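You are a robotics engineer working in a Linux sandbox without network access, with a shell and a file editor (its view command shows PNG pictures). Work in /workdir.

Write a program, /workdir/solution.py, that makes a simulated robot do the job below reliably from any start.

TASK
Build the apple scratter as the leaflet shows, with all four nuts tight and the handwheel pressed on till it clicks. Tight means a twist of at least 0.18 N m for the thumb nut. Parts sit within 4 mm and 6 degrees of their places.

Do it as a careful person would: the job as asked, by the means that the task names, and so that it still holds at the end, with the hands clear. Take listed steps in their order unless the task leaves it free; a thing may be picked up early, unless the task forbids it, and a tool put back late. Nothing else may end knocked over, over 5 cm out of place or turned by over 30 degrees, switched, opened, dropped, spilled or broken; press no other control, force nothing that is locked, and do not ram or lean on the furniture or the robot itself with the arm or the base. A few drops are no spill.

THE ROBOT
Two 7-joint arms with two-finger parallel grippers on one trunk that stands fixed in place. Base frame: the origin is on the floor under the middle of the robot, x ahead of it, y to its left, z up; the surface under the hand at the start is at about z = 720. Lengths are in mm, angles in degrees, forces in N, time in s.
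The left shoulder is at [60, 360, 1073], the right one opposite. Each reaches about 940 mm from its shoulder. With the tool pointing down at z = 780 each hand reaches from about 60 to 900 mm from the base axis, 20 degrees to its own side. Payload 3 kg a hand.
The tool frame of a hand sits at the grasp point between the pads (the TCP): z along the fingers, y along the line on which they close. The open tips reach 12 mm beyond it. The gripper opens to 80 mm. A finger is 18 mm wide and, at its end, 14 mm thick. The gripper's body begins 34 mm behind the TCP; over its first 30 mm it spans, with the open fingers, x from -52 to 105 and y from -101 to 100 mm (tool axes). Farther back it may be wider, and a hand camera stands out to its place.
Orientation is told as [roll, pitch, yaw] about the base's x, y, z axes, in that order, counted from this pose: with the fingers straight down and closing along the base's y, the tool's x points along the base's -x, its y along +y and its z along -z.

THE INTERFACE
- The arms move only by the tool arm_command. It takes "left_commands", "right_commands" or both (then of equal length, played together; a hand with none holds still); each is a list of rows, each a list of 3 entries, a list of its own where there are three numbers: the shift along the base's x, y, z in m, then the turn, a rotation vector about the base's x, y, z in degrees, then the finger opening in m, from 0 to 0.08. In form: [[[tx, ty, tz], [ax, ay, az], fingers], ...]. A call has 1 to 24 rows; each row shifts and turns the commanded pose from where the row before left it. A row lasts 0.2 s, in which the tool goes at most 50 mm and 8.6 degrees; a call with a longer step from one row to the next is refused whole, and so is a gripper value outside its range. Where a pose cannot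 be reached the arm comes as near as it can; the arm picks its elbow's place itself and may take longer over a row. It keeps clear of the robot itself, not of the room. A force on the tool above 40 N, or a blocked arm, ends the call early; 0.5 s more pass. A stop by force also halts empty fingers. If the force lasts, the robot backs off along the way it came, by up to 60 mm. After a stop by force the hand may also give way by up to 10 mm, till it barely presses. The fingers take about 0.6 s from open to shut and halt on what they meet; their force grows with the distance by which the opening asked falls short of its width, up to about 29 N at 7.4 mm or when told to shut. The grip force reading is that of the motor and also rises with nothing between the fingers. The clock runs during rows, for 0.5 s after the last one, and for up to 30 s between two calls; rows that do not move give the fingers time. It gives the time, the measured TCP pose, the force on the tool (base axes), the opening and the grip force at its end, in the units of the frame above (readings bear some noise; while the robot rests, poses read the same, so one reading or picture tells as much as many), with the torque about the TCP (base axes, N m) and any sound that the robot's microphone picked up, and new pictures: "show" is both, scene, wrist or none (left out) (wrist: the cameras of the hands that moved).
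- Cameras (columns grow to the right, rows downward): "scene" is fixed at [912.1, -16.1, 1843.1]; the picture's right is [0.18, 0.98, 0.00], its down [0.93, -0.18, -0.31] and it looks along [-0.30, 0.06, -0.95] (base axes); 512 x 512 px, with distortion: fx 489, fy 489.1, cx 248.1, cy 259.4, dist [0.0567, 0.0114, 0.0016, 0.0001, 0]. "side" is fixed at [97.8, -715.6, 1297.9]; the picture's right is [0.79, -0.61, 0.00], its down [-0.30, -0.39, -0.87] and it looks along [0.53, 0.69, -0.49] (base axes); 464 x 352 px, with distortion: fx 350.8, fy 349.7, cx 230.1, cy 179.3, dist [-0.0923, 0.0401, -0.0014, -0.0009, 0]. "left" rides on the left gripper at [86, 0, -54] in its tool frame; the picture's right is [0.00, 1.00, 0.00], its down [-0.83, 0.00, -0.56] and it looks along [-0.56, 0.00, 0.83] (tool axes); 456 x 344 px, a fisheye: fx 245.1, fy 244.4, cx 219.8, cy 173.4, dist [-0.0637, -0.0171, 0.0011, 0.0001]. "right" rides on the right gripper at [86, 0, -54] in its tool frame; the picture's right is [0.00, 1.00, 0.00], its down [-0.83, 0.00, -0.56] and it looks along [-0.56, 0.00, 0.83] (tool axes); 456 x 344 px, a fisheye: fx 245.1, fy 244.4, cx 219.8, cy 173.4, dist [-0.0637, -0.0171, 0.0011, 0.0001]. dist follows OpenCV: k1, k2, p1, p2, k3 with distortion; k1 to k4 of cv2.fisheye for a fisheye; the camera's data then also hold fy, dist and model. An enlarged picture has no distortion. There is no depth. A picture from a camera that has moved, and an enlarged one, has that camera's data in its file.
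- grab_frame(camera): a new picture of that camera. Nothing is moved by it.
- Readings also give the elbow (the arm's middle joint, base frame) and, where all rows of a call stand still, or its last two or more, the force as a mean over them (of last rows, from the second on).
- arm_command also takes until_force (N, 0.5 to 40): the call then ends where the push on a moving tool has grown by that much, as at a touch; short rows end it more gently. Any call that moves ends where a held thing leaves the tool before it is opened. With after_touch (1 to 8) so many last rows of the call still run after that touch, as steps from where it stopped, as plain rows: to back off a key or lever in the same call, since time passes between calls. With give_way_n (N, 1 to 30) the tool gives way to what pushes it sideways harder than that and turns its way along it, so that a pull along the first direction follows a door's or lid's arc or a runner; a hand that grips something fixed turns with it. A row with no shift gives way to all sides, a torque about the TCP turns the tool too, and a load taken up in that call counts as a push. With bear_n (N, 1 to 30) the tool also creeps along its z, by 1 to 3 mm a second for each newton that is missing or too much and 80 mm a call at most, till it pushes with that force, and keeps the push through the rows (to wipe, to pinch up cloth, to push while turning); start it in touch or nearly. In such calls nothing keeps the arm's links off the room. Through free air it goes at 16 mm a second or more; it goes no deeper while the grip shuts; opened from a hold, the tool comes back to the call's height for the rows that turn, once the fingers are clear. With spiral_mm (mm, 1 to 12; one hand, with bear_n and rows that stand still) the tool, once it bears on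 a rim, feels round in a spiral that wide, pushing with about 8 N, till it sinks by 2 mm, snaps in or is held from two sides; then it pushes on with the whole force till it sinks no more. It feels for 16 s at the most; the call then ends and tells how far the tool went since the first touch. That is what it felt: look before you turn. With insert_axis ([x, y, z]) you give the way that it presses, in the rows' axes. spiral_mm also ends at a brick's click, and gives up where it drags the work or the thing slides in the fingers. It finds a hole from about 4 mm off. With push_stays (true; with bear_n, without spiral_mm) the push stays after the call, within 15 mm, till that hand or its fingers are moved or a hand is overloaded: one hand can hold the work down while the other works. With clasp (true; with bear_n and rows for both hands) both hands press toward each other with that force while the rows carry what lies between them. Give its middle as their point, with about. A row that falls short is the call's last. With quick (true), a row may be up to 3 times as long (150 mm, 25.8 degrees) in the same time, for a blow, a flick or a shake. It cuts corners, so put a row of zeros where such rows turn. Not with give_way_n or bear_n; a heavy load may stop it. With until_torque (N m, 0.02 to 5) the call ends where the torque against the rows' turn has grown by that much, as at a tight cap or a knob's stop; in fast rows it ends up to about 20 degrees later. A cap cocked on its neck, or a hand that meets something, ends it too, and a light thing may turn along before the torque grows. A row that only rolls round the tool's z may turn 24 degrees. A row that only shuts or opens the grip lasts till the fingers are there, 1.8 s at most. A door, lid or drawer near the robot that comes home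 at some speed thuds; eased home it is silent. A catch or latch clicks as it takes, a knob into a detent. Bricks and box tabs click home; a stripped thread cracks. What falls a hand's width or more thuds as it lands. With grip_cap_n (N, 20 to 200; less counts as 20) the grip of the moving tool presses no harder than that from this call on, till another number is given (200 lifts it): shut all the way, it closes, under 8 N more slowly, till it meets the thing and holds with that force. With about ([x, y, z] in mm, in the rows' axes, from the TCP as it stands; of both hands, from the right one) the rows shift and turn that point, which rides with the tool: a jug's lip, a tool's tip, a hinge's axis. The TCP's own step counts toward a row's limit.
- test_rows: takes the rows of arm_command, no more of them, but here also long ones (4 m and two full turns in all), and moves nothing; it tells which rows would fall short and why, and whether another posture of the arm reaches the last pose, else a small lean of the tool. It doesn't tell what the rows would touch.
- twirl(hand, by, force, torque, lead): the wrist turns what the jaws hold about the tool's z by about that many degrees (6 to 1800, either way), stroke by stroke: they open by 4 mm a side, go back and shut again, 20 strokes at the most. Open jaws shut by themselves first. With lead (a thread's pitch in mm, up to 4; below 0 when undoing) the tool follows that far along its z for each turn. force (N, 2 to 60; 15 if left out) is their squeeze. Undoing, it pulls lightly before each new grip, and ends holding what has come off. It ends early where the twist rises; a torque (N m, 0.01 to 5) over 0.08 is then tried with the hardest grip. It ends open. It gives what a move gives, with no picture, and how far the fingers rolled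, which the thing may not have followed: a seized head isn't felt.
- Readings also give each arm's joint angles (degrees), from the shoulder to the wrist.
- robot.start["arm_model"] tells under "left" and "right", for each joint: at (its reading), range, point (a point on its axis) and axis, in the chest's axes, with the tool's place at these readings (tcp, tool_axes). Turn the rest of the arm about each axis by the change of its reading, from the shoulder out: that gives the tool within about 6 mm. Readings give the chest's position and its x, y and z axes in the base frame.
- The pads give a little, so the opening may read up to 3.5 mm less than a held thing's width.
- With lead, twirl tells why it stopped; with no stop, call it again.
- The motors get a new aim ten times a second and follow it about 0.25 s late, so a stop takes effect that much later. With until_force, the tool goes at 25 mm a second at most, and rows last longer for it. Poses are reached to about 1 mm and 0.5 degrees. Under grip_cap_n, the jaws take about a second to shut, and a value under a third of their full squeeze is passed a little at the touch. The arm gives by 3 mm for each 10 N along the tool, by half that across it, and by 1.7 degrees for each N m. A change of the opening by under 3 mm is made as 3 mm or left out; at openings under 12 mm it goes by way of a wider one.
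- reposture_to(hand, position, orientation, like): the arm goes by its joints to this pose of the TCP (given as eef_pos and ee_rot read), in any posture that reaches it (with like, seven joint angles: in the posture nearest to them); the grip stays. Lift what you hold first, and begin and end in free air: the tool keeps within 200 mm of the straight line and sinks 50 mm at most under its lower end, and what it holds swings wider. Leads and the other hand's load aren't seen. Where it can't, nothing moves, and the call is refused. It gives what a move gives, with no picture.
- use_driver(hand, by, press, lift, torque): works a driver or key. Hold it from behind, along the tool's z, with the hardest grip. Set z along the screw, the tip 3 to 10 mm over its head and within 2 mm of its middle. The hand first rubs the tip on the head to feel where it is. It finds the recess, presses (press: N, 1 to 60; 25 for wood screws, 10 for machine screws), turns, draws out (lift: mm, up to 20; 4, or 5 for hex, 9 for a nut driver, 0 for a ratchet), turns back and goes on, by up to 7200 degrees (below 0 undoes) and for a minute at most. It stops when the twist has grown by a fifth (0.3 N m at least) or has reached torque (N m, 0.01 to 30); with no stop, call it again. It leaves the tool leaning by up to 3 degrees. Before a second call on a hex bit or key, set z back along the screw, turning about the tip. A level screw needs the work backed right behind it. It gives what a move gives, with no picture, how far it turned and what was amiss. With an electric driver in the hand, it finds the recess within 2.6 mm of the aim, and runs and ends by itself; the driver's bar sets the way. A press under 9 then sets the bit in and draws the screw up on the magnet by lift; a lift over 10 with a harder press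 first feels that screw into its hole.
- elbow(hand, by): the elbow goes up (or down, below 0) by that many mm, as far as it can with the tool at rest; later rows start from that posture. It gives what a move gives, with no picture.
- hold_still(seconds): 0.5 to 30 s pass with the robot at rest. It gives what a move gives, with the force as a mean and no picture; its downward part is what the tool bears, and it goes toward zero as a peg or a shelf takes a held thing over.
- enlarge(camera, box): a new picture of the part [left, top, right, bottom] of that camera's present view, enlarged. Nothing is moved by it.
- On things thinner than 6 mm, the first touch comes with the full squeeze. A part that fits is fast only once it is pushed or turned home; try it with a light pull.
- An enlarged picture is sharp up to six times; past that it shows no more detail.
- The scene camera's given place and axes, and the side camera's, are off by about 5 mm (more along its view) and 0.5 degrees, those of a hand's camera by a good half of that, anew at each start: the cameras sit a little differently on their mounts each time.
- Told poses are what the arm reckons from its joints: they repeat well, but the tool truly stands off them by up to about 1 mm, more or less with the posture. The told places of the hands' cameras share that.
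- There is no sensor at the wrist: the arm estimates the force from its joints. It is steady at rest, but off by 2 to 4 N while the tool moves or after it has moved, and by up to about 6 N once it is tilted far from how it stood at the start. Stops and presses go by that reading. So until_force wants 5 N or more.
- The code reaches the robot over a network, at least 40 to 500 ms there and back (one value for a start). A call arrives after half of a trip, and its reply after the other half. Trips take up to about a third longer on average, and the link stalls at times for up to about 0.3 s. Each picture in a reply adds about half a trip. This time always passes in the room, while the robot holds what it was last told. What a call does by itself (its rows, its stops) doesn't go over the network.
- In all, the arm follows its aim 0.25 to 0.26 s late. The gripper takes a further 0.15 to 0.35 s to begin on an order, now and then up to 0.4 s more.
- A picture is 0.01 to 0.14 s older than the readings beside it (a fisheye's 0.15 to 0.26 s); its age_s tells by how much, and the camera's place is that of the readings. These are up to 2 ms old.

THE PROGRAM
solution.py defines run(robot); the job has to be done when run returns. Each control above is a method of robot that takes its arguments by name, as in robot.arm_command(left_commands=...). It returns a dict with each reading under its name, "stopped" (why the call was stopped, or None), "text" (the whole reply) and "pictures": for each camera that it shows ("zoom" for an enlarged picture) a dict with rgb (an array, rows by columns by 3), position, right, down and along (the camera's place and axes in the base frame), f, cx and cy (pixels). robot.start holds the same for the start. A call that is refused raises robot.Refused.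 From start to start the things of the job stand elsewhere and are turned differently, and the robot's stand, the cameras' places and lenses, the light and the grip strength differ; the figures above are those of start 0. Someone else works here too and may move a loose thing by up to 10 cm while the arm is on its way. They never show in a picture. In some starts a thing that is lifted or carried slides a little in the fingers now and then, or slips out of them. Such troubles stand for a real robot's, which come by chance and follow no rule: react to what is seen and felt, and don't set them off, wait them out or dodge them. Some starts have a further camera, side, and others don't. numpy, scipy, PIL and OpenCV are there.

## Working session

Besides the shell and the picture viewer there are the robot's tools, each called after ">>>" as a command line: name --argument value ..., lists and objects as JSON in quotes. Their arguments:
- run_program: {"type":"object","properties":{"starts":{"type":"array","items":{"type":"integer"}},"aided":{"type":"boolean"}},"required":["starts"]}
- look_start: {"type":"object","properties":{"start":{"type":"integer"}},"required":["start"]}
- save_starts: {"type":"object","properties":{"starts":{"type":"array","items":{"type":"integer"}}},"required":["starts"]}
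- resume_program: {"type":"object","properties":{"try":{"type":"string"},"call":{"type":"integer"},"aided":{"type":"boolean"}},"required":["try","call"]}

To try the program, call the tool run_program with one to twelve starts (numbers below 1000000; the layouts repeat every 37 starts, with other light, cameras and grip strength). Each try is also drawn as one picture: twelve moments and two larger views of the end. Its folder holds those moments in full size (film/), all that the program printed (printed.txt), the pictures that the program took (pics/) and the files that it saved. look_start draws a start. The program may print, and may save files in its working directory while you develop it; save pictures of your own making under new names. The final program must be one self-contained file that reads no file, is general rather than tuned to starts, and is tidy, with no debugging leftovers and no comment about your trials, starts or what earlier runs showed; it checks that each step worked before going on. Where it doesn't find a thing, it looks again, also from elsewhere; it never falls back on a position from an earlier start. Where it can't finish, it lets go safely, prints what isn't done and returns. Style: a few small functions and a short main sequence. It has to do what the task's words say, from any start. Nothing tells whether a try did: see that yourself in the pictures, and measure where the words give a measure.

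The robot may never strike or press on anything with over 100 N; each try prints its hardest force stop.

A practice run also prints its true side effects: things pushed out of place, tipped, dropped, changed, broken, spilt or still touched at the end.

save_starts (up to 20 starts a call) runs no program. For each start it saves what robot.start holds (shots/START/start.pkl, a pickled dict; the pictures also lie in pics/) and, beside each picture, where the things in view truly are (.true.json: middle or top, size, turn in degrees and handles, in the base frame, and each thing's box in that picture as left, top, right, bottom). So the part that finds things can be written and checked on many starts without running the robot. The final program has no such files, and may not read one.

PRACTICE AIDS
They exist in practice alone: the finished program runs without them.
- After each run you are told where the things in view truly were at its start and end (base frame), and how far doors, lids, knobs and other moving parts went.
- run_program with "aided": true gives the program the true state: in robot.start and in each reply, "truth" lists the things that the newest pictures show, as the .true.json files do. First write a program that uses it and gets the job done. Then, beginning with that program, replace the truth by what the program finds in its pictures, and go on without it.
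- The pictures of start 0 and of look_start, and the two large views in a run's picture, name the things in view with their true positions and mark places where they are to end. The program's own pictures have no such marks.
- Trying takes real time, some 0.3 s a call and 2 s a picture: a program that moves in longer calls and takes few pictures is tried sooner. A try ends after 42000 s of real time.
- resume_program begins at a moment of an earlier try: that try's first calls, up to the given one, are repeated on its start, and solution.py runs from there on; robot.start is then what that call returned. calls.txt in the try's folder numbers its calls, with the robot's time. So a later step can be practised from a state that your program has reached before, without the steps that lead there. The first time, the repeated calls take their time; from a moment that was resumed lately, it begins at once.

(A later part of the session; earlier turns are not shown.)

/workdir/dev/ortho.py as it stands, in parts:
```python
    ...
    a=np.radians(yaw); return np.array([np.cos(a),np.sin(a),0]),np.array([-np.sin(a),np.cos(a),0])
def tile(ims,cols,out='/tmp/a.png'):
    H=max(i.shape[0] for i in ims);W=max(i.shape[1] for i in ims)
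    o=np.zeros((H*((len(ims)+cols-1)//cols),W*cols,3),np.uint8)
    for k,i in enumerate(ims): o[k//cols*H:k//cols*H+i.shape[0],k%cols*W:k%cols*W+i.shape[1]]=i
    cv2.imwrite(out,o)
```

>>> run_program --starts '[160,161,162,163,164,165,166,167,168,169,170,171]'

```text
start 160: the program ran to its end; ended at 2711 s after 1176 calls; force stops 0; side effects: none; picture: runs/064_start160/film.png
truly, at the start (base frame, mm): scratter base middle [609.0, -42.0, 801.0], turned -85.0 degrees; pulp dish middle [605.0, 367.0, 735.0], turned 130.0 degrees; oak cheek middle [561.0, 86.0, 770.0], turned -84.0 degrees; top rail middle [725.0, -188.0, 731.0], turned -98.0 degrees; bronze bush middle [464.0, -401.0, 733.0], turned -2.0 degrees; oak cheek middle [632.0, 149.0, 770.0], turned 93.0 degrees; top rail middle [451.0, -235.0, 731.0], turned -33.0 degrees; bronze bush middle [550.0, -394.0, 733.0], turned 125.0 degrees; breast board middle [600.0, 250.0, 768.0], turned 0.0 degrees; breast board middle [600.0, 210.0, 768.0], turned 0.0 degrees; studded drum middle [791.0, 159.0, 758.0], turned 180.0 degrees; green hopper middle [691.0, -420.0, 751.0], turned 10.0 degrees; thumb nut middle [784.0, -120.0, 731.0], turned 71.0 degrees; thumb nut middle [590.0, -183.0, 731.0], turned -69.0 degrees; thumb nut middle [671.0, -269.0, 731.0], turned 115.0 degrees; thumb nut middle [792.0, -279.0, 731.0], turned 88.0 degrees
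truly, at the end (base frame, mm): scratter base middle [610.0, -43.0, 801.0], turned -87.0 degrees; pulp dish middle [611.0, -44.0, 750.0], turned 93.0 degrees; oak cheek middle [614.0, -103.0, 790.0], turned -87.0 degrees; top rail middle [613.0, -103.0, 851.0], turned 93.0 degrees; bronze bush middle [608.0, 18.0, 827.0], turned -87.0 degrees; oak cheek middle [607.0, 17.0, 790.0], turned 93.0 degrees; top rail middle [606.0, 17.0, 851.0], turned -87.0 degrees; bronze bush middle [614.0, -103.0, 827.0], turned 93.0 degrees; breast board middle [573.0, -45.0, 820.0], turned -87.0 degrees; breast board middle [649.0, -41.0, 820.0], turned 93.0 degrees; studded drum middle [611.0, -60.0, 833.0], turned -177.0 degrees; green hopper middle [611.0, -43.0, 893.0], turned 93.0 degrees; thumb nut middle [527.0, 12.0, 881.0], turned -26.0 degrees; thumb nut middle [534.0, -107.0, 881.0], turned -166.0 degrees; thumb nut middle [686.0, 22.0, 881.0], turned -138.0 degrees; thumb nut middle [693.0, -98.0, 881.0], turned -177.0 degrees
Trouble: the fingers missed the bush
Trouble: the drum has turned too far in the fingers
Trouble: the right hand was stopped: stopped in row 8 (right hand): the held thing left the tool; the commanded pose is now the measured one
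The scratter is built.

start 161: the program ran to its end; ended at 2594 s after 984 calls; force stops 0; side effects: none; picture: runs/064_start161/film.png
truly, at the start (base frame, mm): scratter base middle [626.0, 111.0, 801.0], turned -92.0 degrees; pulp dish middle [674.0, 580.0, 735.0], turned -40.0 degrees; oak cheek middle [582.0, 233.0, 770.0], turned -92.0 degrees; top rail middle [383.0, -54.0, 731.0], turned -92.0 degrees; bronze bush middle [547.0, -50.0, 733.0], turned 40.0 degrees; oak cheek middle [554.0, 299.0, 770.0], turned 81.0 degrees; top rail middle [421.0, 103.0, 731.0], turned 2.0 degrees; bronze bush middle [374.0, -116.0, 733.0], turned 135.0 degrees; breast board middle [550.0, 400.0, 768.0], turned 0.0 degrees; breast board middle [550.0, 360.0, 768.0], turned 0.0 degrees; studded drum middle [741.0, 309.0, 758.0], turned 180.0 degrees; green hopper middle [573.0, -249.0, 751.0], turned -172.0 degrees; thumb nut middle [581.0, -105.0, 731.0], turned -99.0 degrees; thumb nut middle [809.0, -7.0, 731.0], turned 91.0 degrees; thumb nut middle [712.0, -50.0, 731.0], turned 94.0 degrees; thumb nut middle [800.0, 174.0, 731.0], turned -87.0 degrees
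truly, at the end (base frame, mm): scratter base middle [627.0, 112.0, 801.0], turned -95.0 degrees; pulp dish middle [628.0, 112.0, 750.0], turned -95.0 degrees; oak cheek middle [633.0, 172.0, 790.0], turned 85.0 degrees; top rail middle [633.0, 172.0, 851.0], turned 85.0 degrees; bronze bush middle [633.0, 173.0, 827.0], turned 85.0 degrees; oak cheek middle [622.0, 52.0, 790.0], turned -95.0 degrees; top rail middle [622.0, 53.0, 851.0], turned -95.0 degrees; bronze bush middle [622.0, 52.0, 827.0], turned -95.0 degrees; breast board middle [665.0, 110.0, 820.0], turned -95.0 degrees; breast board middle [590.0, 116.0, 820.0], turned -95.0 degrees; studded drum middle [627.0, 95.0, 833.0], turned 175.0 degrees; green hopper middle [628.0, 113.0, 893.0], turned -95.0 degrees; thumb nut middle [543.0, 59.0, 881.0], turned -73.0 degrees; thumb nut middle [712.0, 166.0, 881.0], turned 106.0 degrees; thumb nut middle [702.0, 46.0, 881.0], turned 125.0 degrees; thumb nut middle [552.0, 179.0, 881.0], turned -4.0 degrees
The scratter is built.

start 162: the program ran to its end; ended at 2542 s after 1086 calls; force stops 0; side effects: none; picture: runs/064_start162/film.png
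truly, at the start (base frame, mm): scratter base middle [597.0, 52.0, 801.0], turned -88.0 degrees; pulp dish middle [642.0, 506.0, 735.0], turned 4.0 degrees; oak cheek middle [612.0, 203.0, 770.0], turned -89.0 degrees; top rail middle [686.0, -73.0, 731.0], turned -82.0 degrees; bronze bush middle [455.0, -237.0, 733.0], turned 40.0 degrees; oak cheek middle [675.0, 250.0, 770.0], turned 88.0 degrees; top rail middle [502.0, -142.0, 731.0], turned 88.0 degrees; bronze bush middle [850.0, -262.0, 733.0], turned 178.0 degrees; breast board middle [650.0, 350.0, 768.0], turned 0.0 degrees; breast board middle [650.0, 310.0, 768.0], turned 0.0 degrees; studded drum middle [841.0, 259.0, 758.0], turned 180.0 degrees; green hopper middle [663.0, -282.0, 751.0], turned -1.0 degrees; thumb nut middle [743.0, 15.0, 731.0], turned 17.0 degrees; thumb nut middle [770.0, 335.0, 731.0], turned -46.0 degrees; thumb nut middle [812.0, 18.0, 731.0], turned -150.0 degrees; thumb nut middle [864.0, -139.0, 731.0], turned 75.0 degrees
truly, at the end (base frame, mm): scratter base middle [597.0, 53.0, 801.0], turned -89.0 degrees; pulp dish middle [598.0, 53.0, 750.0], turned -88.0 degrees; oak cheek middle [597.0, 113.0, 790.0], turned 91.0 degrees; top rail middle [599.0, -7.0, 851.0], turned 92.0 degrees; bronze bush middle [598.0, -7.0, 827.0], turned 91.0 degrees; oak cheek middle [598.0, -7.0, 790.0], turned -89.0 degrees; top rail middle [596.0, 112.0, 851.0], turned 91.0 degrees; bronze bush middle [597.0, 113.0, 827.0], turned -89.0 degrees; breast board middle [560.0, 51.0, 820.0], turned -89.0 degrees; breast board middle [636.0, 54.0, 820.0], turned -90.0 degrees; studded drum middle [598.0, 36.0, 833.0], turned 1.0 degrees; green hopper middle [598.0, 52.0, 893.0], turned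 91.0 degrees; thumb nut middle [519.0, -9.0, 881.0], turned 67.0 degrees; thumb nut middle [676.0, 115.0, 881.0], turned 157.0 degrees; thumb nut middle [679.0, -5.0, 881.0], turned -160.0 degrees; thumb nut middle [516.0, 111.0, 881.0], turned 86.0 degrees
Trouble: the wheel is not where it was
Trouble: the nut is not in the fingers
The scratter is built.

start 163: the program ran to its end; ended at 3098 s after 1164 calls; force stops 3, the hardest at 40 N; side effects: none; picture: runs/064_start163/film.png
truly, at the start (base frame, mm): scratter base middle [667.0, 71.0, 801.0], turned -94.0 degrees; pulp dish middle [524.0, 436.0, 735.0], turned 93.0 degrees; oak cheek middle [655.0, 199.0, 770.0], turned -95.0 degrees; top rail middle [711.0, -64.0, 731.0], turned -87.0 degrees; bronze bush middle [448.0, 2.0, 733.0], turned -166.0 degrees; oak cheek middle [645.0, 254.0, 770.0], turned 90.0 degrees; top rail middle [507.0, -203.0, 731.0], turned 148.0 degrees; bronze bush middle [465.0, -70.0, 733.0], turned -34.0 degrees; breast board middle [650.0, 350.0, 768.0], turned 0.0 degrees; breast board middle [650.0, 310.0, 768.0], turned 0.0 degrees; studded drum middle [841.0, 259.0, 758.0], turned 180.0 degrees; green hopper middle [686.0, -286.0, 751.0], turned -20.0 degrees; thumb nut middle [874.0, 43.0, 731.0], turned -82.0 degrees; thumb nut middle [796.0, -111.0, 731.0], turned -164.0 degrees; thumb nut middle [729.0, -134.0, 731.0], turned -44.0 degrees; thumb nut middle [818.0, -177.0, 731.0], turned -91.0 degrees
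truly, at the end (base frame, mm): scratter base middle [668.0, 70.0, 801.0], turned -94.0 degrees; pulp dish middle [669.0, 69.0, 750.0], turned -94.0 degrees; oak cheek middle [673.0, 129.0, 790.0], turned 86.0 degrees; top rail middle [673.0, 129.0, 851.0], turned -94.0 degrees; bronze bush middle [674.0, 130.0, 827.0], turned -94.0 degrees; oak cheek middle [665.0, 10.0, 790.0], turned -94.0 degrees; top rail middle [665.0, 9.0, 851.0], turned -93.0 degrees; bronze bush middle [665.0, 9.0, 827.0], turned 86.0 degrees; breast board middle [632.0, 71.0, 820.0], turned -94.0 degrees; breast board middle [707.0, 67.0, 820.0], turned -94.0 degrees; studded drum middle [669.0, 53.0, 833.0], turned 176.0 degrees; green hopper middle [669.0, 69.0, 893.0], turned 86.0 degrees; thumb nut middle [593.0, 135.0, 881.0], turned 62.0 degrees; thumb nut middle [744.0, 5.0, 881.0], turned -81.0 degrees; thumb nut middle [585.0, 15.0, 881.0], turned -89.0 degrees; thumb nut middle [752.0, 124.0, 881.0], turned 15.0 degrees
Trouble: the nut is not where it was
Trouble: the left hand was stopped: stopped in row 9 (left hand): the held thing left the tool; the commanded pose is now the measured one
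Trouble: the wheel is not where it was
Trouble: the wheel is not where it was
Trouble: the wheel is not where it was
The scratter is built.

start 164: the program ran to its end; ended at 2287 s after 977 calls; force stops 0; side effects: none; picture: runs/064_start164/film.png
truly, at the start (base frame, mm): scratter base middle [384.0, -57.0, 801.0], turned -114.0 degrees; pulp dish middle [705.0, 396.0, 735.0], turned 178.0 degrees; oak cheek middle [572.0, 100.0, 770.0], turned -87.0 degrees; top rail middle [562.0, -243.0, 731.0], turned 114.0 degrees; bronze bush middle [478.0, -365.0, 733.0], turned -128.0 degrees; oak cheek middle [583.0, 160.0, 770.0], turned 90.0 degrees; top rail middle [638.0, -43.0, 731.0], turned -102.0 degrees; bronze bush middle [375.0, -314.0, 733.0], turned 157.0 degrees; breast board middle [550.0, 250.0, 768.0], turned 0.0 degrees; breast board middle [550.0, 210.0, 768.0], turned 0.0 degrees; studded drum middle [741.0, 159.0, 758.0], turned 180.0 degrees; green hopper middle [621.0, -420.0, 751.0], turned 171.0 degrees; thumb nut middle [833.0, 219.0, 731.0], turned -24.0 degrees; thumb nut middle [772.0, 18.0, 731.0], turned 96.0 degrees; thumb nut middle [733.0, -127.0, 731.0], turned 61.0 degrees; thumb nut middle [595.0, -157.0, 731.0], turned 146.0 degrees
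truly, at the end (base frame, mm): scratter base middle [385.0, -57.0, 801.0], turned -117.0 degrees; pulp dish middle [386.0, -58.0, 750.0], turned -117.0 degrees; oak cheek middle [359.0, -111.0, 790.0], turned -116.0 degrees; top rail middle [360.0, -111.0, 851.0], turned -116.0 degrees; bronze bush middle [413.0, -4.0, 827.0], turned -116.0 degrees; oak cheek middle [413.0, -4.0, 790.0], turned 64.0 degrees; top rail middle [413.0, -4.0, 851.0], turned 63.0 degrees; bronze bush middle [359.0, -111.0, 827.0], turned 64.0 degrees; breast board middle [351.0, -41.0, 820.0], turned -117.0 degrees; breast board middle [420.0, -74.0, 820.0], turned 63.0 degrees; studded drum middle [378.0, -73.0, 833.0], turned 154.0 degrees; green hopper middle [386.0, -57.0, 893.0], turned -116.0 degrees; thumb nut middle [340.0, 32.0, 881.0], turned -67.0 degrees; thumb nut middle [287.0, -75.0, 881.0], turned 82.0 degrees; thumb nut middle [484.0, -39.0, 881.0], turned 151.0 degrees; thumb nut middle [430.0, -146.0, 881.0], turned -24.0 degrees
Trouble: the hand does not get at the dish
The scratter is built.

start 165: the program ran to its end; ended at 2638 s after 1182 calls; force stops 0; side effects: none; picture: runs/064_start165/film.png
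truly, at the start (base frame, mm): scratter base middle [601.0, -8.0, 801.0], turned -83.0 degrees; pulp dish middle [736.0, 497.0, 735.0], turned 143.0 degrees; oak cheek middle [620.0, 118.0, 770.0], turned -88.0 degrees; top rail middle [629.0, -141.0, 731.0], turned -96.0 degrees; bronze bush middle [433.0, -365.0, 733.0], turned -61.0 degrees; oak cheek middle [643.0, 182.0, 770.0], turned 96.0 degrees; top rail middle [633.0, -206.0, 731.0], turned -90.0 degrees; bronze bush middle [568.0, -268.0, 733.0], turned -177.0 degrees; breast board middle [600.0, 300.0, 768.0], turned 0.0 degrees; breast board middle [600.0, 260.0, 768.0], turned 0.0 degrees; studded drum middle [791.0, 209.0, 758.0], turned 180.0 degrees; green hopper middle [691.0, -374.0, 751.0], turned -92.0 degrees; thumb nut middle [760.0, -77.0, 731.0], turned 152.0 degrees; thumb nut middle [786.0, -247.0, 731.0], turned -169.0 degrees; thumb nut middle [846.0, -114.0, 731.0], turned -3.0 degrees; thumb nut middle [519.0, -357.0, 731.0], turned 72.0 degrees
truly, at the end (base frame, mm): scratter base middle [594.0, -7.0, 801.0], turned -88.0 degrees; pulp dish middle [594.0, -6.0, 750.0], turned 93.0 degrees; oak cheek middle [592.0, 54.0, 790.0], turned 92.0 degrees; top rail middle [595.0, -66.0, 851.0], turned 92.0 degrees; bronze bush middle [592.0, 54.0, 827.0], turned -88.0 degrees; oak cheek middle [596.0, -66.0, 790.0], turned -88.0 degrees; top rail middle [591.0, 54.0, 851.0], turned 92.0 degrees; bronze bush middle [596.0, -66.0, 827.0], turned 92.0 degrees; breast board middle [556.0, -7.0, 820.0], turned -88.0 degrees; breast board middle [632.0, -3.0, 820.0], turned -88.0 degrees; studded drum middle [594.0, -23.0, 833.0], turned 2.0 degrees; green hopper middle [594.0, -6.0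, 893.0], turned -88.0 degrees; thumb nut middle [516.0, -70.0, 881.0], turned -113.0 degrees; thumb nut middle [676.0, -63.0, 881.0], turned -81.0 degrees; thumb nut middle [511.0, 50.0, 881.0], turned 97.0 degrees; thumb nut middle [671.0, 56.0, 881.0], turned -72.0 degrees
Trouble: the scratter is not where it was
Trouble: the right hand was stopped: stopped in row 5 (right hand): the held thing left the tool; the commanded pose is now the measured one
Trouble: the right hand was stopped: stopped in row 7 (right hand): the held thing left the tool; the commanded pose is now the measured one
The scratter is built.

start 166: the program ran to its end; ended at 2590 s after 1100 calls; force stops 0; side effects: none; picture: runs/064_start166/film.png
truly, at the start (base frame, mm): scratter base middle [641.0, 106.0, 801.0], turned -93.0 degrees; pulp dish middle [514.0, 617.0, 735.0], turned -65.0 degrees; oak cheek middle [626.0, 253.0, 770.0], turned -89.0 degrees; top rail middle [429.0, 107.0, 731.0], turned -159.0 degrees; bronze bush middle [787.0, 10.0, 733.0], turned 129.0 degrees; oak cheek middle [645.0, 297.0, 770.0], turned 90.0 degrees; top rail middle [479.0, -110.0, 731.0], turned -70.0 degrees; bronze bush middle [414.0, -279.0, 733.0], turned -149.0 degrees; breast board middle [600.0, 400.0, 768.0], turned 0.0 degrees; breast board middle [600.0, 360.0, 768.0], turned 0.0 degrees; studded drum middle [791.0, 309.0, 758.0], turned 180.0 degrees; green hopper middle [689.0, -188.0, 751.0], turned 19.0 degrees; thumb nut middle [676.0, -31.0, 731.0], turned 45.0 degrees; thumb nut middle [620.0, -33.0, 731.0], turned -10.0 degrees; thumb nut middle [732.0, -14.0, 731.0], turned 13.0 degrees; thumb nut middle [787.0, 106.0, 731.0], turned -161.0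 degrees
truly, at the end (base frame, mm): scratter base middle [642.0, 110.0, 801.0], turned -92.0 degrees; pulp dish middle [642.0, 109.0, 750.0], turned 88.0 degrees; oak cheek middle [644.0, 170.0, 790.0], turned 88.0 degrees; top rail middle [644.0, 170.0, 851.0], turned -91.0 degrees; bronze bush middle [644.0, 170.0, 827.0], turned 88.0 degrees; oak cheek middle [641.0, 50.0, 790.0], turned -91.0 degrees; top rail middle [640.0, 50.0, 851.0], turned 89.0 degrees; bronze bush middle [641.0, 50.0, 827.0], turned 88.0 degrees; breast board middle [605.0, 111.0, 820.0], turned -91.0 degrees; breast board middle [680.0, 109.0, 820.0], turned -91.0 degrees; studded drum middle [643.0, 93.0, 833.0], turned 178.0 degrees; green hopper middle [642.0, 109.0, 893.0], turned 88.0 degrees; thumb nut middle [720.0, 48.0, 881.0], turned -108.0 degrees; thumb nut middle [564.0, 172.0, 881.0], turned -93.0 degrees; thumb nut middle [560.0, 52.0, 881.0], turned -174.0 degrees; thumb nut middle [724.0, 167.0, 881.0], turned -90.0 degrees
Trouble: the drum has turned in the fingers
The scratter is built.

start 167: the program ran to its end; ended at 2780 s after 1105 calls; force stops 0; side effects: none; picture: runs/064_start167/film.png
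truly, at the start (base frame, mm): scratter base middle [562.0, 54.0, 801.0], turned -85.0 degrees; pulp dish middle [549.0, 506.0, 735.0], turned 140.0 degrees; oak cheek middle [585.0, 184.0, 770.0], turned -96.0 degrees; top rail middle [625.0, -91.0, 731.0], turned -89.0 degrees; bronze bush middle [402.0, -271.0, 733.0], turned -83.0 degrees; oak cheek middle [557.0, 260.0, 770.0], turned 92.0 degrees; top rail middle [581.0, -156.0, 731.0], turned -107.0 degrees; bronze bush middle [467.0, -259.0, 733.0], turned -15.0 degrees; breast board middle [550.0, 350.0, 768.0], turned 0.0 degrees; breast board middle [550.0, 310.0, 768.0], turned 0.0 degrees; studded drum middle [741.0, 259.0, 758.0], turned 180.0 degrees; green hopper middle [604.0, -336.0, 751.0], turned -6.0 degrees; thumb nut middle [708.0, 109.0, 731.0], turned -175.0 degrees; thumb nut middle [675.0, 391.0, 731.0], turned 118.0 degrees; thumb nut middle [757.0, -37.0, 731.0], turned -58.0 degrees; thumb nut middle [717.0, -150.0, 731.0], turned -12.0 degrees
truly, at the end (base frame, mm): scratter base middle [563.0, 54.0, 801.0], turned -87.0 degrees; pulp dish middle [564.0, 55.0, 750.0], turned 93.0 degrees; oak cheek middle [561.0, 114.0, 790.0], turned 93.0 degrees; top rail middle [561.0, 114.0, 851.0], turned -88.0 degrees; bronze bush middle [566.0, -6.0, 827.0], turned -88.0 degrees; oak cheek middle [565.0, -6.0, 790.0], turned -87.0 degrees; top rail middle [567.0, -5.0, 851.0], turned 93.0 degrees; bronze bush middle [561.0, 114.0, 827.0], turned -87.0 degrees; breast board middle [526.0, 52.0, 820.0], turned -88.0 degrees; breast board middle [601.0, 56.0, 820.0], turned -88.0 degrees; studded drum middle [564.0, 37.0, 833.0], turned 4.0 degrees; green hopper middle [564.0, 54.0,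 893.0], turned -87.0 degrees; thumb nut middle [640.0, 118.0, 881.0], turned -29.0 degrees; thumb nut middle [486.0, -9.0, 881.0], turned 94.0 degrees; thumb nut middle [480.0, 111.0, 881.0], turned -76.0 degrees; thumb nut middle [646.0, -2.0, 881.0], turned 34.0 degrees
Trouble: the rail has slid too far in the fingers
Trouble: the hand does not get at the hopper
The scratter is built.

start 168: the program ran to its end; ended at 2331 s after 1017 calls; force stops 0; side effects: none; picture: runs/064_start168/film.png
truly, at the start (base frame, mm): scratter base middle [628.0, 40.0, 801.0], turned -95.0 degrees; pulp dish middle [436.0, 498.0, 735.0], turned 55.0 degrees; oak cheek middle [557.0, 189.0, 770.0], turned -93.0 degrees; top rail middle [427.0, 113.0, 731.0], turned 2.0 degrees; bronze bush middle [700.0, -87.0, 733.0], turned -145.0 degrees; oak cheek middle [486.0, 241.0, 770.0], turned 91.0 degrees; top rail middle [291.0, -248.0, 731.0], turned 52.0 degrees; bronze bush middle [528.0, -87.0, 733.0], turned 151.0 degrees; breast board middle [550.0, 350.0, 768.0], turned 0.0 degrees; breast board middle [550.0, 310.0, 768.0], turned 0.0 degrees; studded drum middle [741.0, 259.0, 758.0], turned 180.0 degrees; green hopper middle [569.0, -274.0, 751.0], turned -2.0 degrees; thumb nut middle [802.0, -39.0, 731.0], turned 180.0 degrees; thumb nut middle [781.0, 60.0, 731.0], turned 122.0 degrees; thumb nut middle [679.0, -193.0, 731.0], turned 171.0 degrees; thumb nut middle [693.0, -269.0, 731.0], turned -1.0 degrees
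truly, at the end (base frame, mm): scratter base middle [629.0, 41.0, 801.0], turned -95.0 degrees; pulp dish middle [630.0, 40.0, 750.0], turned -95.0 degrees; oak cheek middle [635.0, 101.0, 790.0], turned 85.0 degrees; top rail middle [635.0, 101.0, 851.0], turned -95.0 degrees; bronze bush middle [636.0, 101.0, 827.0], turned 85.0 degrees; oak cheek middle [625.0, -18.0, 790.0], turned -95.0 degrees; top rail middle [625.0, -18.0, 851.0], turned -95.0 degrees; bronze bush middle [625.0, -19.0, 827.0], turned 85.0 degrees; breast board middle [668.0, 39.0, 820.0], turned -95.0 degrees; breast board middle [593.0, 45.0, 820.0], turned -95.0 degrees; studded drum middle [629.0, 24.0, 833.0], turned 175.0 degrees; green hopper middle [630.0, 41.0, 893.0], turned 85.0 degrees; thumb nut middle [555.0, 108.0, 881.0], turned -155.0 degrees; thumb nut middle [714.0, 94.0, 881.0], turned -142.0 degrees; thumb nut middle [703.0, -26.0, 881.0], turned -93.0 degrees; thumb nut middle [544.0, -12.0, 881.0], turned -25.0 degrees
Trouble: the fingers missed the nut
The scratter is built.

start 169: the program ran to its end; ended at 2683 s after 1008 calls; force stops 0; side effects: none; picture: runs/064_start169/film.png
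truly, at the start (base frame, mm): scratter base middle [585.0, -100.0, 801.0], turned -90.0 degrees; pulp dish middle [641.0, 294.0, 735.0], turned 0.0 degrees; oak cheek middle [563.0, 23.0, 770.0], turned -80.0 degrees; top rail middle [324.0, -255.0, 731.0], turned 164.0 degrees; bronze bush middle [406.0, -67.0, 733.0], turned 122.0 degrees; oak cheek middle [535.0, 107.0, 770.0], turned 95.0 degrees; top rail middle [579.0, -255.0, 731.0], turned -77.0 degrees; bronze bush middle [366.0, -385.0, 733.0], turned 162.0 degrees; breast board middle [550.0, 200.0, 768.0], turned 0.0 degrees; breast board middle [550.0, 160.0, 768.0], turned 0.0 degrees; studded drum middle [741.0, 109.0, 758.0], turned 180.0 degrees; green hopper middle [618.0, -452.0, 751.0], turned -1.0 degrees; thumb nut middle [811.0, 230.0, 731.0], turned 10.0 degrees; thumb nut middle [756.0, -63.0, 731.0], turned -77.0 degrees; thumb nut middle [789.0, -269.0, 731.0], turned -139.0 degrees; thumb nut middle [753.0, -203.0, 731.0], turned 100.0 degrees
truly, at the end (base frame, mm): scratter base middle [586.0, -100.0, 801.0], turned -92.0 degrees; pulp dish middle [585.0, -100.0, 750.0], turned -92.0 degrees; oak cheek middle [588.0, -40.0, 790.0], turned 88.0 degrees; top rail middle [589.0, -41.0, 851.0], turned -92.0 degrees; bronze bush middle [589.0, -40.0, 827.0], turned 88.0 degrees; oak cheek middle [584.0, -160.0, 790.0], turned -92.0 degrees; top rail middle [584.0, -160.0, 851.0], turned 88.0 degrees; bronze bush middle [583.0, -160.0, 827.0], turned 88.0 degrees; breast board middle [548.0, -98.0, 820.0], turned 88.0 degrees; breast board middle [624.0, -101.0, 820.0], turned 88.0 degrees; studded drum middle [586.0, -117.0, 833.0], turned 178.0 degrees; green hopper middle [586.0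, -100.0, 893.0], turned 88.0 degrees; thumb nut middle [668.0, -43.0, 881.0], turned -129.0 degrees; thumb nut middle [508.0, -38.0, 881.0], turned -152.0 degrees; thumb nut middle [664.0, -163.0, 881.0], turned -40.0 degrees; thumb nut middle [504.0, -158.0, 881.0], turned 10.0 degrees
Trouble: the dish is not where it was
The scratter is built.

start 170: the program ran to its end; ended at 2243 s after 962 calls; force stops 0; side effects: none; picture: runs/064_start170/film.png
truly, at the start (base frame, mm): scratter base middle [537.0, -54.0, 801.0], turned -86.0 degrees; pulp dish middle [404.0, 329.0, 735.0], turned -61.0 degrees; oak cheek middle [584.0, 67.0, 770.0], turned -92.0 degrees; top rail middle [355.0, 52.0, 731.0], turned 23.0 degrees; bronze bush middle [338.0, -227.0, 733.0], turned -38.0 degrees; oak cheek middle [536.0, 137.0, 770.0], turned 108.0 degrees; top rail middle [565.0, -241.0, 731.0], turned -88.0 degrees; bronze bush middle [544.0, -292.0, 733.0], turned -14.0 degrees; breast board middle [550.0, 250.0, 768.0], turned 0.0 degrees; breast board middle [550.0, 210.0, 768.0], turned 0.0 degrees; studded drum middle [741.0, 159.0, 758.0], turned 180.0 degrees; green hopper middle [596.0, -445.0, 751.0], turned 35.0 degrees; thumb nut middle [888.0, 217.0, 731.0], turned -5.0 degrees; thumb nut middle [658.0, 234.0, 731.0], turned 48.0 degrees; thumb nut middle [809.0, -23.0, 731.0], turned -92.0 degrees; thumb nut middle [690.0, -103.0, 731.0], turned 93.0 degrees
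truly, at the end (base frame, mm): scratter base middle [534.0, -53.0, 801.0], turned -87.0 degrees; pulp dish middle [535.0, -54.0, 750.0], turned 93.0 degrees; oak cheek middle [532.0, 6.0, 790.0], turned 93.0 degrees; top rail middle [532.0, 7.0, 851.0], turned -87.0 degrees; bronze bush middle [537.0, -114.0, 827.0], turned 92.0 degrees; oak cheek middle [537.0, -114.0, 790.0], turned -87.0 degrees; top rail middle [538.0, -113.0, 851.0], turned 93.0 degrees; bronze bush middle [532.0, 7.0, 827.0], turned -87.0 degrees; breast board middle [496.0, -55.0, 820.0], turned -88.0 degrees; breast board middle [572.0, -52.0, 820.0], turned 92.0 degrees; studded drum middle [535.0, -71.0, 833.0], turned 2.0 degrees; green hopper middle [534.0, -53.0, 893.0], turned 92.0 degrees; thumb nut middle [457.0, -117.0, 881.0], turned -160.0 degrees; thumb nut middle [611.0, 11.0, 881.0], turned -88.0 degrees; thumb nut middle [617.0, -109.0, 881.0], turned 105.0 degrees; thumb nut middle [451.0, 2.0, 881.0], turned 159.0 degrees
The scratter is built.

start 171: the program ran to its end; ended at 2446 s after 1054 calls; force stops 0; side effects: none; picture: runs/064_start171/film.png
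truly, at the start (base frame, mm): scratter base middle [655.0, -7.0, 801.0], turned -90.0 degrees; pulp dish middle [727.0, 391.0, 735.0], turned 97.0 degrees; oak cheek middle [610.0, 111.0, 770.0], turned -91.0 degrees; top rail middle [435.0, -129.0, 731.0], turned 10.0 degrees; bronze bush middle [473.0, -360.0, 733.0], turned -174.0 degrees; oak cheek middle [642.0, 201.0, 770.0], turned 83.0 degrees; top rail middle [626.0, -196.0, 731.0], turned -92.0 degrees; bronze bush middle [417.0, -347.0, 733.0], turned -34.0 degrees; breast board middle [600.0, 300.0, 768.0], turned 0.0 degrees; breast board middle [600.0, 260.0, 768.0], turned 0.0 degrees; studded drum middle [791.0, 209.0, 758.0], turned 180.0 degrees; green hopper middle [668.0, -373.0, 751.0], turned -17.0 degrees; thumb nut middle [817.0, -13.0, 731.0], turned 113.0 degrees; thumb nut middle [644.0, -142.0, 731.0], turned 177.0 degrees; thumb nut middle [836.0, -64.0, 731.0], turned -107.0 degrees; thumb nut middle [734.0, -137.0, 731.0], turned 46.0 degrees
truly, at the end (base frame, mm): scratter base middle [656.0, -6.0, 801.0], turned -92.0 degrees; pulp dish middle [657.0, -7.0, 750.0], turned -91.0 degrees; oak cheek middle [659.0, 53.0, 790.0], turned 88.0 degrees; top rail middle [658.0, 53.0, 851.0], turned 88.0 degrees; bronze bush middle [655.0, -67.0, 827.0], turned 88.0 degrees; oak cheek middle [655.0, -67.0, 790.0], turned -92.0 degrees; top rail middle [656.0, -66.0, 851.0], turned -91.0 degrees; bronze bush middle [659.0, 54.0, 827.0], turned -92.0 degrees; breast board middle [619.0, -6.0, 820.0], turned -92.0 degrees; breast board middle [695.0, -7.0, 820.0], turned -92.0 degrees; studded drum middle [657.0, -24.0, 833.0], turned 178.0 degrees; green hopper middle [657.0, -6.0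, 893.0], turned 89.0 degrees; thumb nut middle [575.0, -64.0, 881.0], turned -56.0 degrees; thumb nut middle [738.0, 52.0, 881.0], turned 103.0 degrees; thumb nut middle [578.0, 56.0, 881.0], turned 16.0 degrees; thumb nut middle [735.0, -68.0, 881.0], turned 124.0 degrees
Trouble: the wheel is not where it was
The scratter is built.
```

```bash
cd /workdir; cp /tmp/solution_v12.py solution.py
```

```text
(no output)
```

```bash
cd /workdir; cmp solution.py /tmp/solution_v12.py && echo v12; cat > /tmp/m1.py <<'EOF'
import sys,glob,cv2,numpy as np
ims=[]
for d in sorted(glob.glob(f'/workdir/runs/{sys.argv[1]}_start*')):
    im=cv2.imread(glob.glob(d+'/film/11_*.png')[0]); h,w=im.shape[:2]; s=400/max(h,w)
    im=cv2.resize(im,None,fx=s,fy=s,interpolation=cv2.INTER_AREA); o=np.zeros((400,400,3),np.uint8); o[:im.shape[0],:im.shape[1]]=im
    cv2.putText(o,d[-3:],(4,18),0,.6,(0,255,255),2); ims.append(o)
cv2.imwrite('/tmp/a.png',np.vstack([np.hstack(ims[i:i+4]) for i in range(0,len(ims),4)]))
EOF
python3 /tmp/m1.py 064; grep -E "STAGE|FIT|FOUND|TROUBLE|BEST|DRAG|CRASH|END|passed its limit" runs/064_start163/log.txt | cut -c1-240 | head -50
```

```text
v12
[54 98s] FOUND [] built 0 base (666.9 71.5 719.5 | 0.0 -0.0 -93.8) hopper(686,-287,160) cheek(645,254,90) cheek(655,198,-95) dish(525,433,93) board(650,309,-0) board(650,349,-0) drum(841,274,-91) rail(711,-64,93) rail(507,-204,148) wheel(94
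[54 98s] STAGE rail left score 10.5 from (710.5 -63.7 719.7 | -0.0 0.0 93.0) tool (668.6 -65.9 736.1 | -0.0 10.0 3.0) open 32 l10 o0 c0 t0 to (340.0 -160.0 720.0 | 0.0 0.0 180.0)
[74 169s] STAGE nut left score -1.9 from (873.0 42.7 719.9 | -0.0 -0.0 -0.0) tool (862.7 33.1 740.9 | -2.7 33.8 158.3) open 63 l34 o13 c3 t0 to (439.9 140.1 720.0 | 0.0 0.0 90.0)
[79 194s] TROUBLE in pick the nut is not where it was
[120 283s] BEST nut (805.3 35.7 720.7 | -0.0 -0.0 0.0) m=0.75/1.38
[120 283s] FOUND [] built 0 base (667.1 71.6 719.5 | 0.0 0.0 -93.8) hopper(686,-287,160) cheek(645,254,90) cheek(655,198,-95) dish(525,433,93) board(650,309,-0) board(650,349,-0) drum(841,274,-91) rail(507,-204,148) wheel(946,-245,151) bush
[120 283s] STAGE nut left score 2.3 from (805.3 35.7 720.7 | -0.0 -0.0 0.0) tool (805.6 39.6 743.5 | 3.3 -13.1 -94.6) open 38 l-13 o-0 c-3 t0 to (439.9 140.0 720.0 | 0.0 0.0 135.0)
[142 348s] STAGE nut right score 9.6 from (818.4 -177.6 719.8 | -0.0 -0.0 0.0) tool (816.9 -175.0 742.1 | -0.0 10.0 120.0) open 38 l10 o0 c0 t0 to (340.1 80.1 720.0 | 0.0 0.0 0.0)
[168 411s] FIT dish left score 5.1 from (524.6 433.0 720.1 | -0.0 0.0 92.6) tool (544.7 475.2 745.1 | 0.0 0.0 -177.4) open 24 l0 o0 c0 t0 to (667.1 71.6 734.5 | 0.0 0.0 86.2)
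[185 470s] TROUBLE in travel the left hand was stopped: stopped in row 9 (left hand): the held thing left the tool; the commanded pose is now the measured one
[228 549s] BEST dish (492.3 370.7 720.4 | -0.0 0.0 111.9) m=0.80/2.10
[228 549s] FOUND [] built 0 base (667.3 71.3 719.3 | 0.0 0.0 -93.7) hopper(686,-287,160) cheek(645,254,90) cheek(655,198,-95) board(650,309,-0) board(650,349,-0) drum(841,274,-91) rail(507,-204,148) wheel(946,-245,151) bush(466,-71,145) bus
[228 549s] FIT dish left score 4.3 from (492.3 370.7 720.4 | -0.0 0.0 111.9) tool (497.4 417.1 745.4 | 0.0 0.0 -158.1) open 24 l0 o0 c0 t0 to (667.3 71.3 734.3 | 0.0 0.0 86.3)
[266 648s] FIT cheek left score 7.8 from (654.9 198.5 719.7 | 0.0 0.0 -94.8) tool (677.9 196.6 807.7 | -0.0 0.0 175.2) open 30 l0 o0 c0 t0 to (670.6 131.4 740.1 | 0.0 0.0 86.3)
[306 747s] FIT cheek left score 7.5 from (645.2 254.2 719.5 | -0.0 0.0 89.8) tool (668.2 254.1 807.5 | 0.0 0.0 179.8) open 30 l0 o0 c0 t0 to (663.5 11.3 739.3 | 0.0 0.0 -93.9)
[353 863s] FIT bush left score 5.9 from (465.7 -71.0 719.5 | 0.0 -0.0 145.4) tool (465.7 -71.0 742.5 | -0.0 -0.0 -124.6) open 38 l0 o0 c0 t0 to (664.1 11.5 813.5 | 0.0 0.0 -93.6)
[397 968s] FIT bush left score 5.7 from (448.3 1.8 719.7 | 0.0 -0.0 13.9) tool (448.3 1.8 742.7 | 0.0 0.0 -76.1) open 38 l0 o0 c0 t0 to (671.2 131.2 813.7 | 0.0 0.0 -93.8)
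[428 1044s] FIT board left score 7.2 from (649.5 309.3 727.9 | -0.0 0.0 -0.3) tool (649.5 309.3 797.9 | -0.0 0.0 -0.3) open 22 l0 o0 c0 t0 to (705.5 69.1 779.5 | 0.0 0.0 -93.9)
[456 1112s] FIT board left score 7.2 from (649.5 349.1 727.9 | -0.0 -0.0 -0.0) tool (649.5 349.1 797.9 | -0.0 -0.0 -0.0) open 22 l0 o0 c0 t0 to (629.8 74.2 779.3 | 0.0 0.0 -93.9)
[494 1203s] FIT drum left score 4.7 from (840.9 273.8 757.8 | -0.0 -0.0 -90.6) tool (839.8 170.8 757.8 | 10.0 -0.0 -90.6) open 30 l0 o0 c0 t0 to (667.7 71.7 832.9 | -10.0 0.0 -93.8)
[535 1301s] FIT rail left score 4.9 from (506.8 -203.8 719.7 | -0.0 0.0 147.7) tool (536.8 -156.5 734.7 | 0.0 0.0 -122.3) open 32 l0 o0 c0 t0 to (663.6 11.9 839.6 | 0.0 0.0 -93.9)
[576 1397s] FIT rail left score 4.9 from (340.1 -159.4 720.1 | 0.0 -0.0 180.0) tool (340.1 -215.4 735.1 | -0.0 -0.0 -90.0) open 32 l0 o0 c0 t0 to (671.9 131.8 839.8 | 0.0 0.0 86.4)
[613 1488s] FIT hopper right score 7.4 from (686.2 -286.9 719.0 | -0.0 0.0 160.2) tool (686.2 -286.9 769.0 | 0.0 -0.0 -19.8) open 80 l0 o0 c0 t0 to (668.1 71.6 861.4 | 0.0 0.0 86.0)
[665 1614s] DRAG wheel right score 3.8 from (945.8 -245.4 719.9 | -0.0 0.0 150.8) tool (899.1 -274.3 745.4 | 0.0 42.0 -135.0) to (836.2 -355.0 719.9 | -0.0 0.0 150.8)
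[676 1664s]       arm_command in ['drag'] STOP stopped in row 15 (right hand): the force on the tool passed its limit at 40 N (the readings are from after the stop); the commanded pose is now the measured on heard None F [0.3, -3.2, 0.6] T 
[678 1666s] TROUBLE in drag the wheel is not where it was
[716 1734s] BEST wheel (924.1 -272.9 720.7 | 0.0 0.0 149.9) m=0.73/1.91
[716 1734s] FOUND [] built 11 base (667.8 71.3 719.6 | 0.0 0.0 -93.8) nut(729,-134,0) nut(796,-111,0) nut(440,140,135) nut(340,80,0) wheel(924,-273,150) leaflet(950,177,-3) rack(650,309,-0) rack(650,349,-0) cradle(841,274,-91)
[716 1734s] DRAG wheel right score 5.2 from (924.1 -272.9 720.7 | 0.0 0.0 149.9) tool (884.0 -291.9 748.1 | 0.0 15.0 180.0) to (817.8 -301.3 720.7 | 0.0 0.0 149.9)
[721 1776s]       arm_command in ['drag'] STOP stopped in row 10 (right hand): the force on the tool passed its limit at 40 N (the readings are from after the stop); the commanded pose is now the measured on heard None F [1.3, -2.5, 1.1] T 
[722 1778s]       arm_command in ['drag'] STOP stopped in row 2 (right hand): the force on the tool passed its limit at 40 N (the readings are from after the stop); the commanded pose is now the measured one heard None F [0.5, -1.0, -0.4] T
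[724 1780s] TROUBLE in drag the wheel is not where it was
[762 1861s] BEST wheel (924.3 -272.8 720.5 | 0.0 0.0 149.8) m=0.74/1.90
[762 1861s] FOUND [] built 11 base (668.1 71.3 719.9 | 0.0 0.0 -93.8) nut(729,-134,0) nut(796,-111,0) nut(440,140,135) nut(340,80,0) wheel(924,-273,150) leaflet(950,177,-3) rack(650,309,-0) rack(650,349,-0) cradle(841,274,-91)
[762 1861s] DRAG wheel right score 5.2 from (924.3 -272.8 720.5 | 0.0 0.0 149.8) tool (879.5 -290.2 748.9 | 0.0 30.0 -120.0) to (818.0 -301.3 720.5 | 0.0 0.0 149.8)
[776 1927s] TROUBLE in drag the wheel is not where it was
[814 2000s] BEST wheel (830.4 -298.2 720.9 | 0.0 -0.0 147.3) m=0.73/1.96
[814 2000s] FOUND [] built 11 base (668.3 71.2 719.6 | 0.0 0.0 -93.8) nut(729,-134,0) nut(796,-111,0) nut(440,140,135) nut(340,80,0) wheel(830,-298,147) leaflet(950,177,-3) rack(650,309,-0) rack(650,349,-0) cradle(841,274,-91)
[814 2000s] FIT nut right score 9.7 from (795.7 -111.2 719.8 | -0.0 -0.0 0.0) tool (795.7 -111.2 741.8 | -0.0 -0.0 45.0) open 38 l0 o0 c0 t0 to (744.2 6.1 869.6 | 0.0 0.0 146.2)
[882 2240s] FIT nut right score 8.5 from (728.7 -133.9 719.8 | -0.0 -0.0 0.0) tool (728.7 -133.9 741.8 | -0.0 0.0 45.0) open 38 l0 o0 c0 t0 to (584.4 18.0 869.1 | 0.0 0.0 25.6)
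[950 2468s] FIT nut right score 7.2 from (439.5 140.1 719.9 | 0.0 -0.0 135.0) tool (439.5 140.1 741.9 | 0.0 -0.0 75.0) open 38 l0 o0 c0 t0 to (590.6 133.0 868.9 | 0.0 0.0 -2.5)
[1018 2688s] FIT nut left score 3.9 from (340.1 80.3 719.9 | 0.0 0.0 0.0) tool (340.1 80.3 741.9 | -0.0 0.0 -60.0) open 38 l0 o0 c0 t0 to (749.5 125.8 868.5 | 0.0 0.0 -152.3)
[1092 2935s] FIT wheel right score 10.1 from (830.4 -298.2 720.9 | 0.0 -0.0 147.3) tool (830.4 -298.2 745.9 | 0.0 0.0 107.3) open 40 l0 o0 c0 t0 to (662.4 -20.7 831.9 | 90.0 45.0 -3.8)
[1164 3098s] END cpu 563
```

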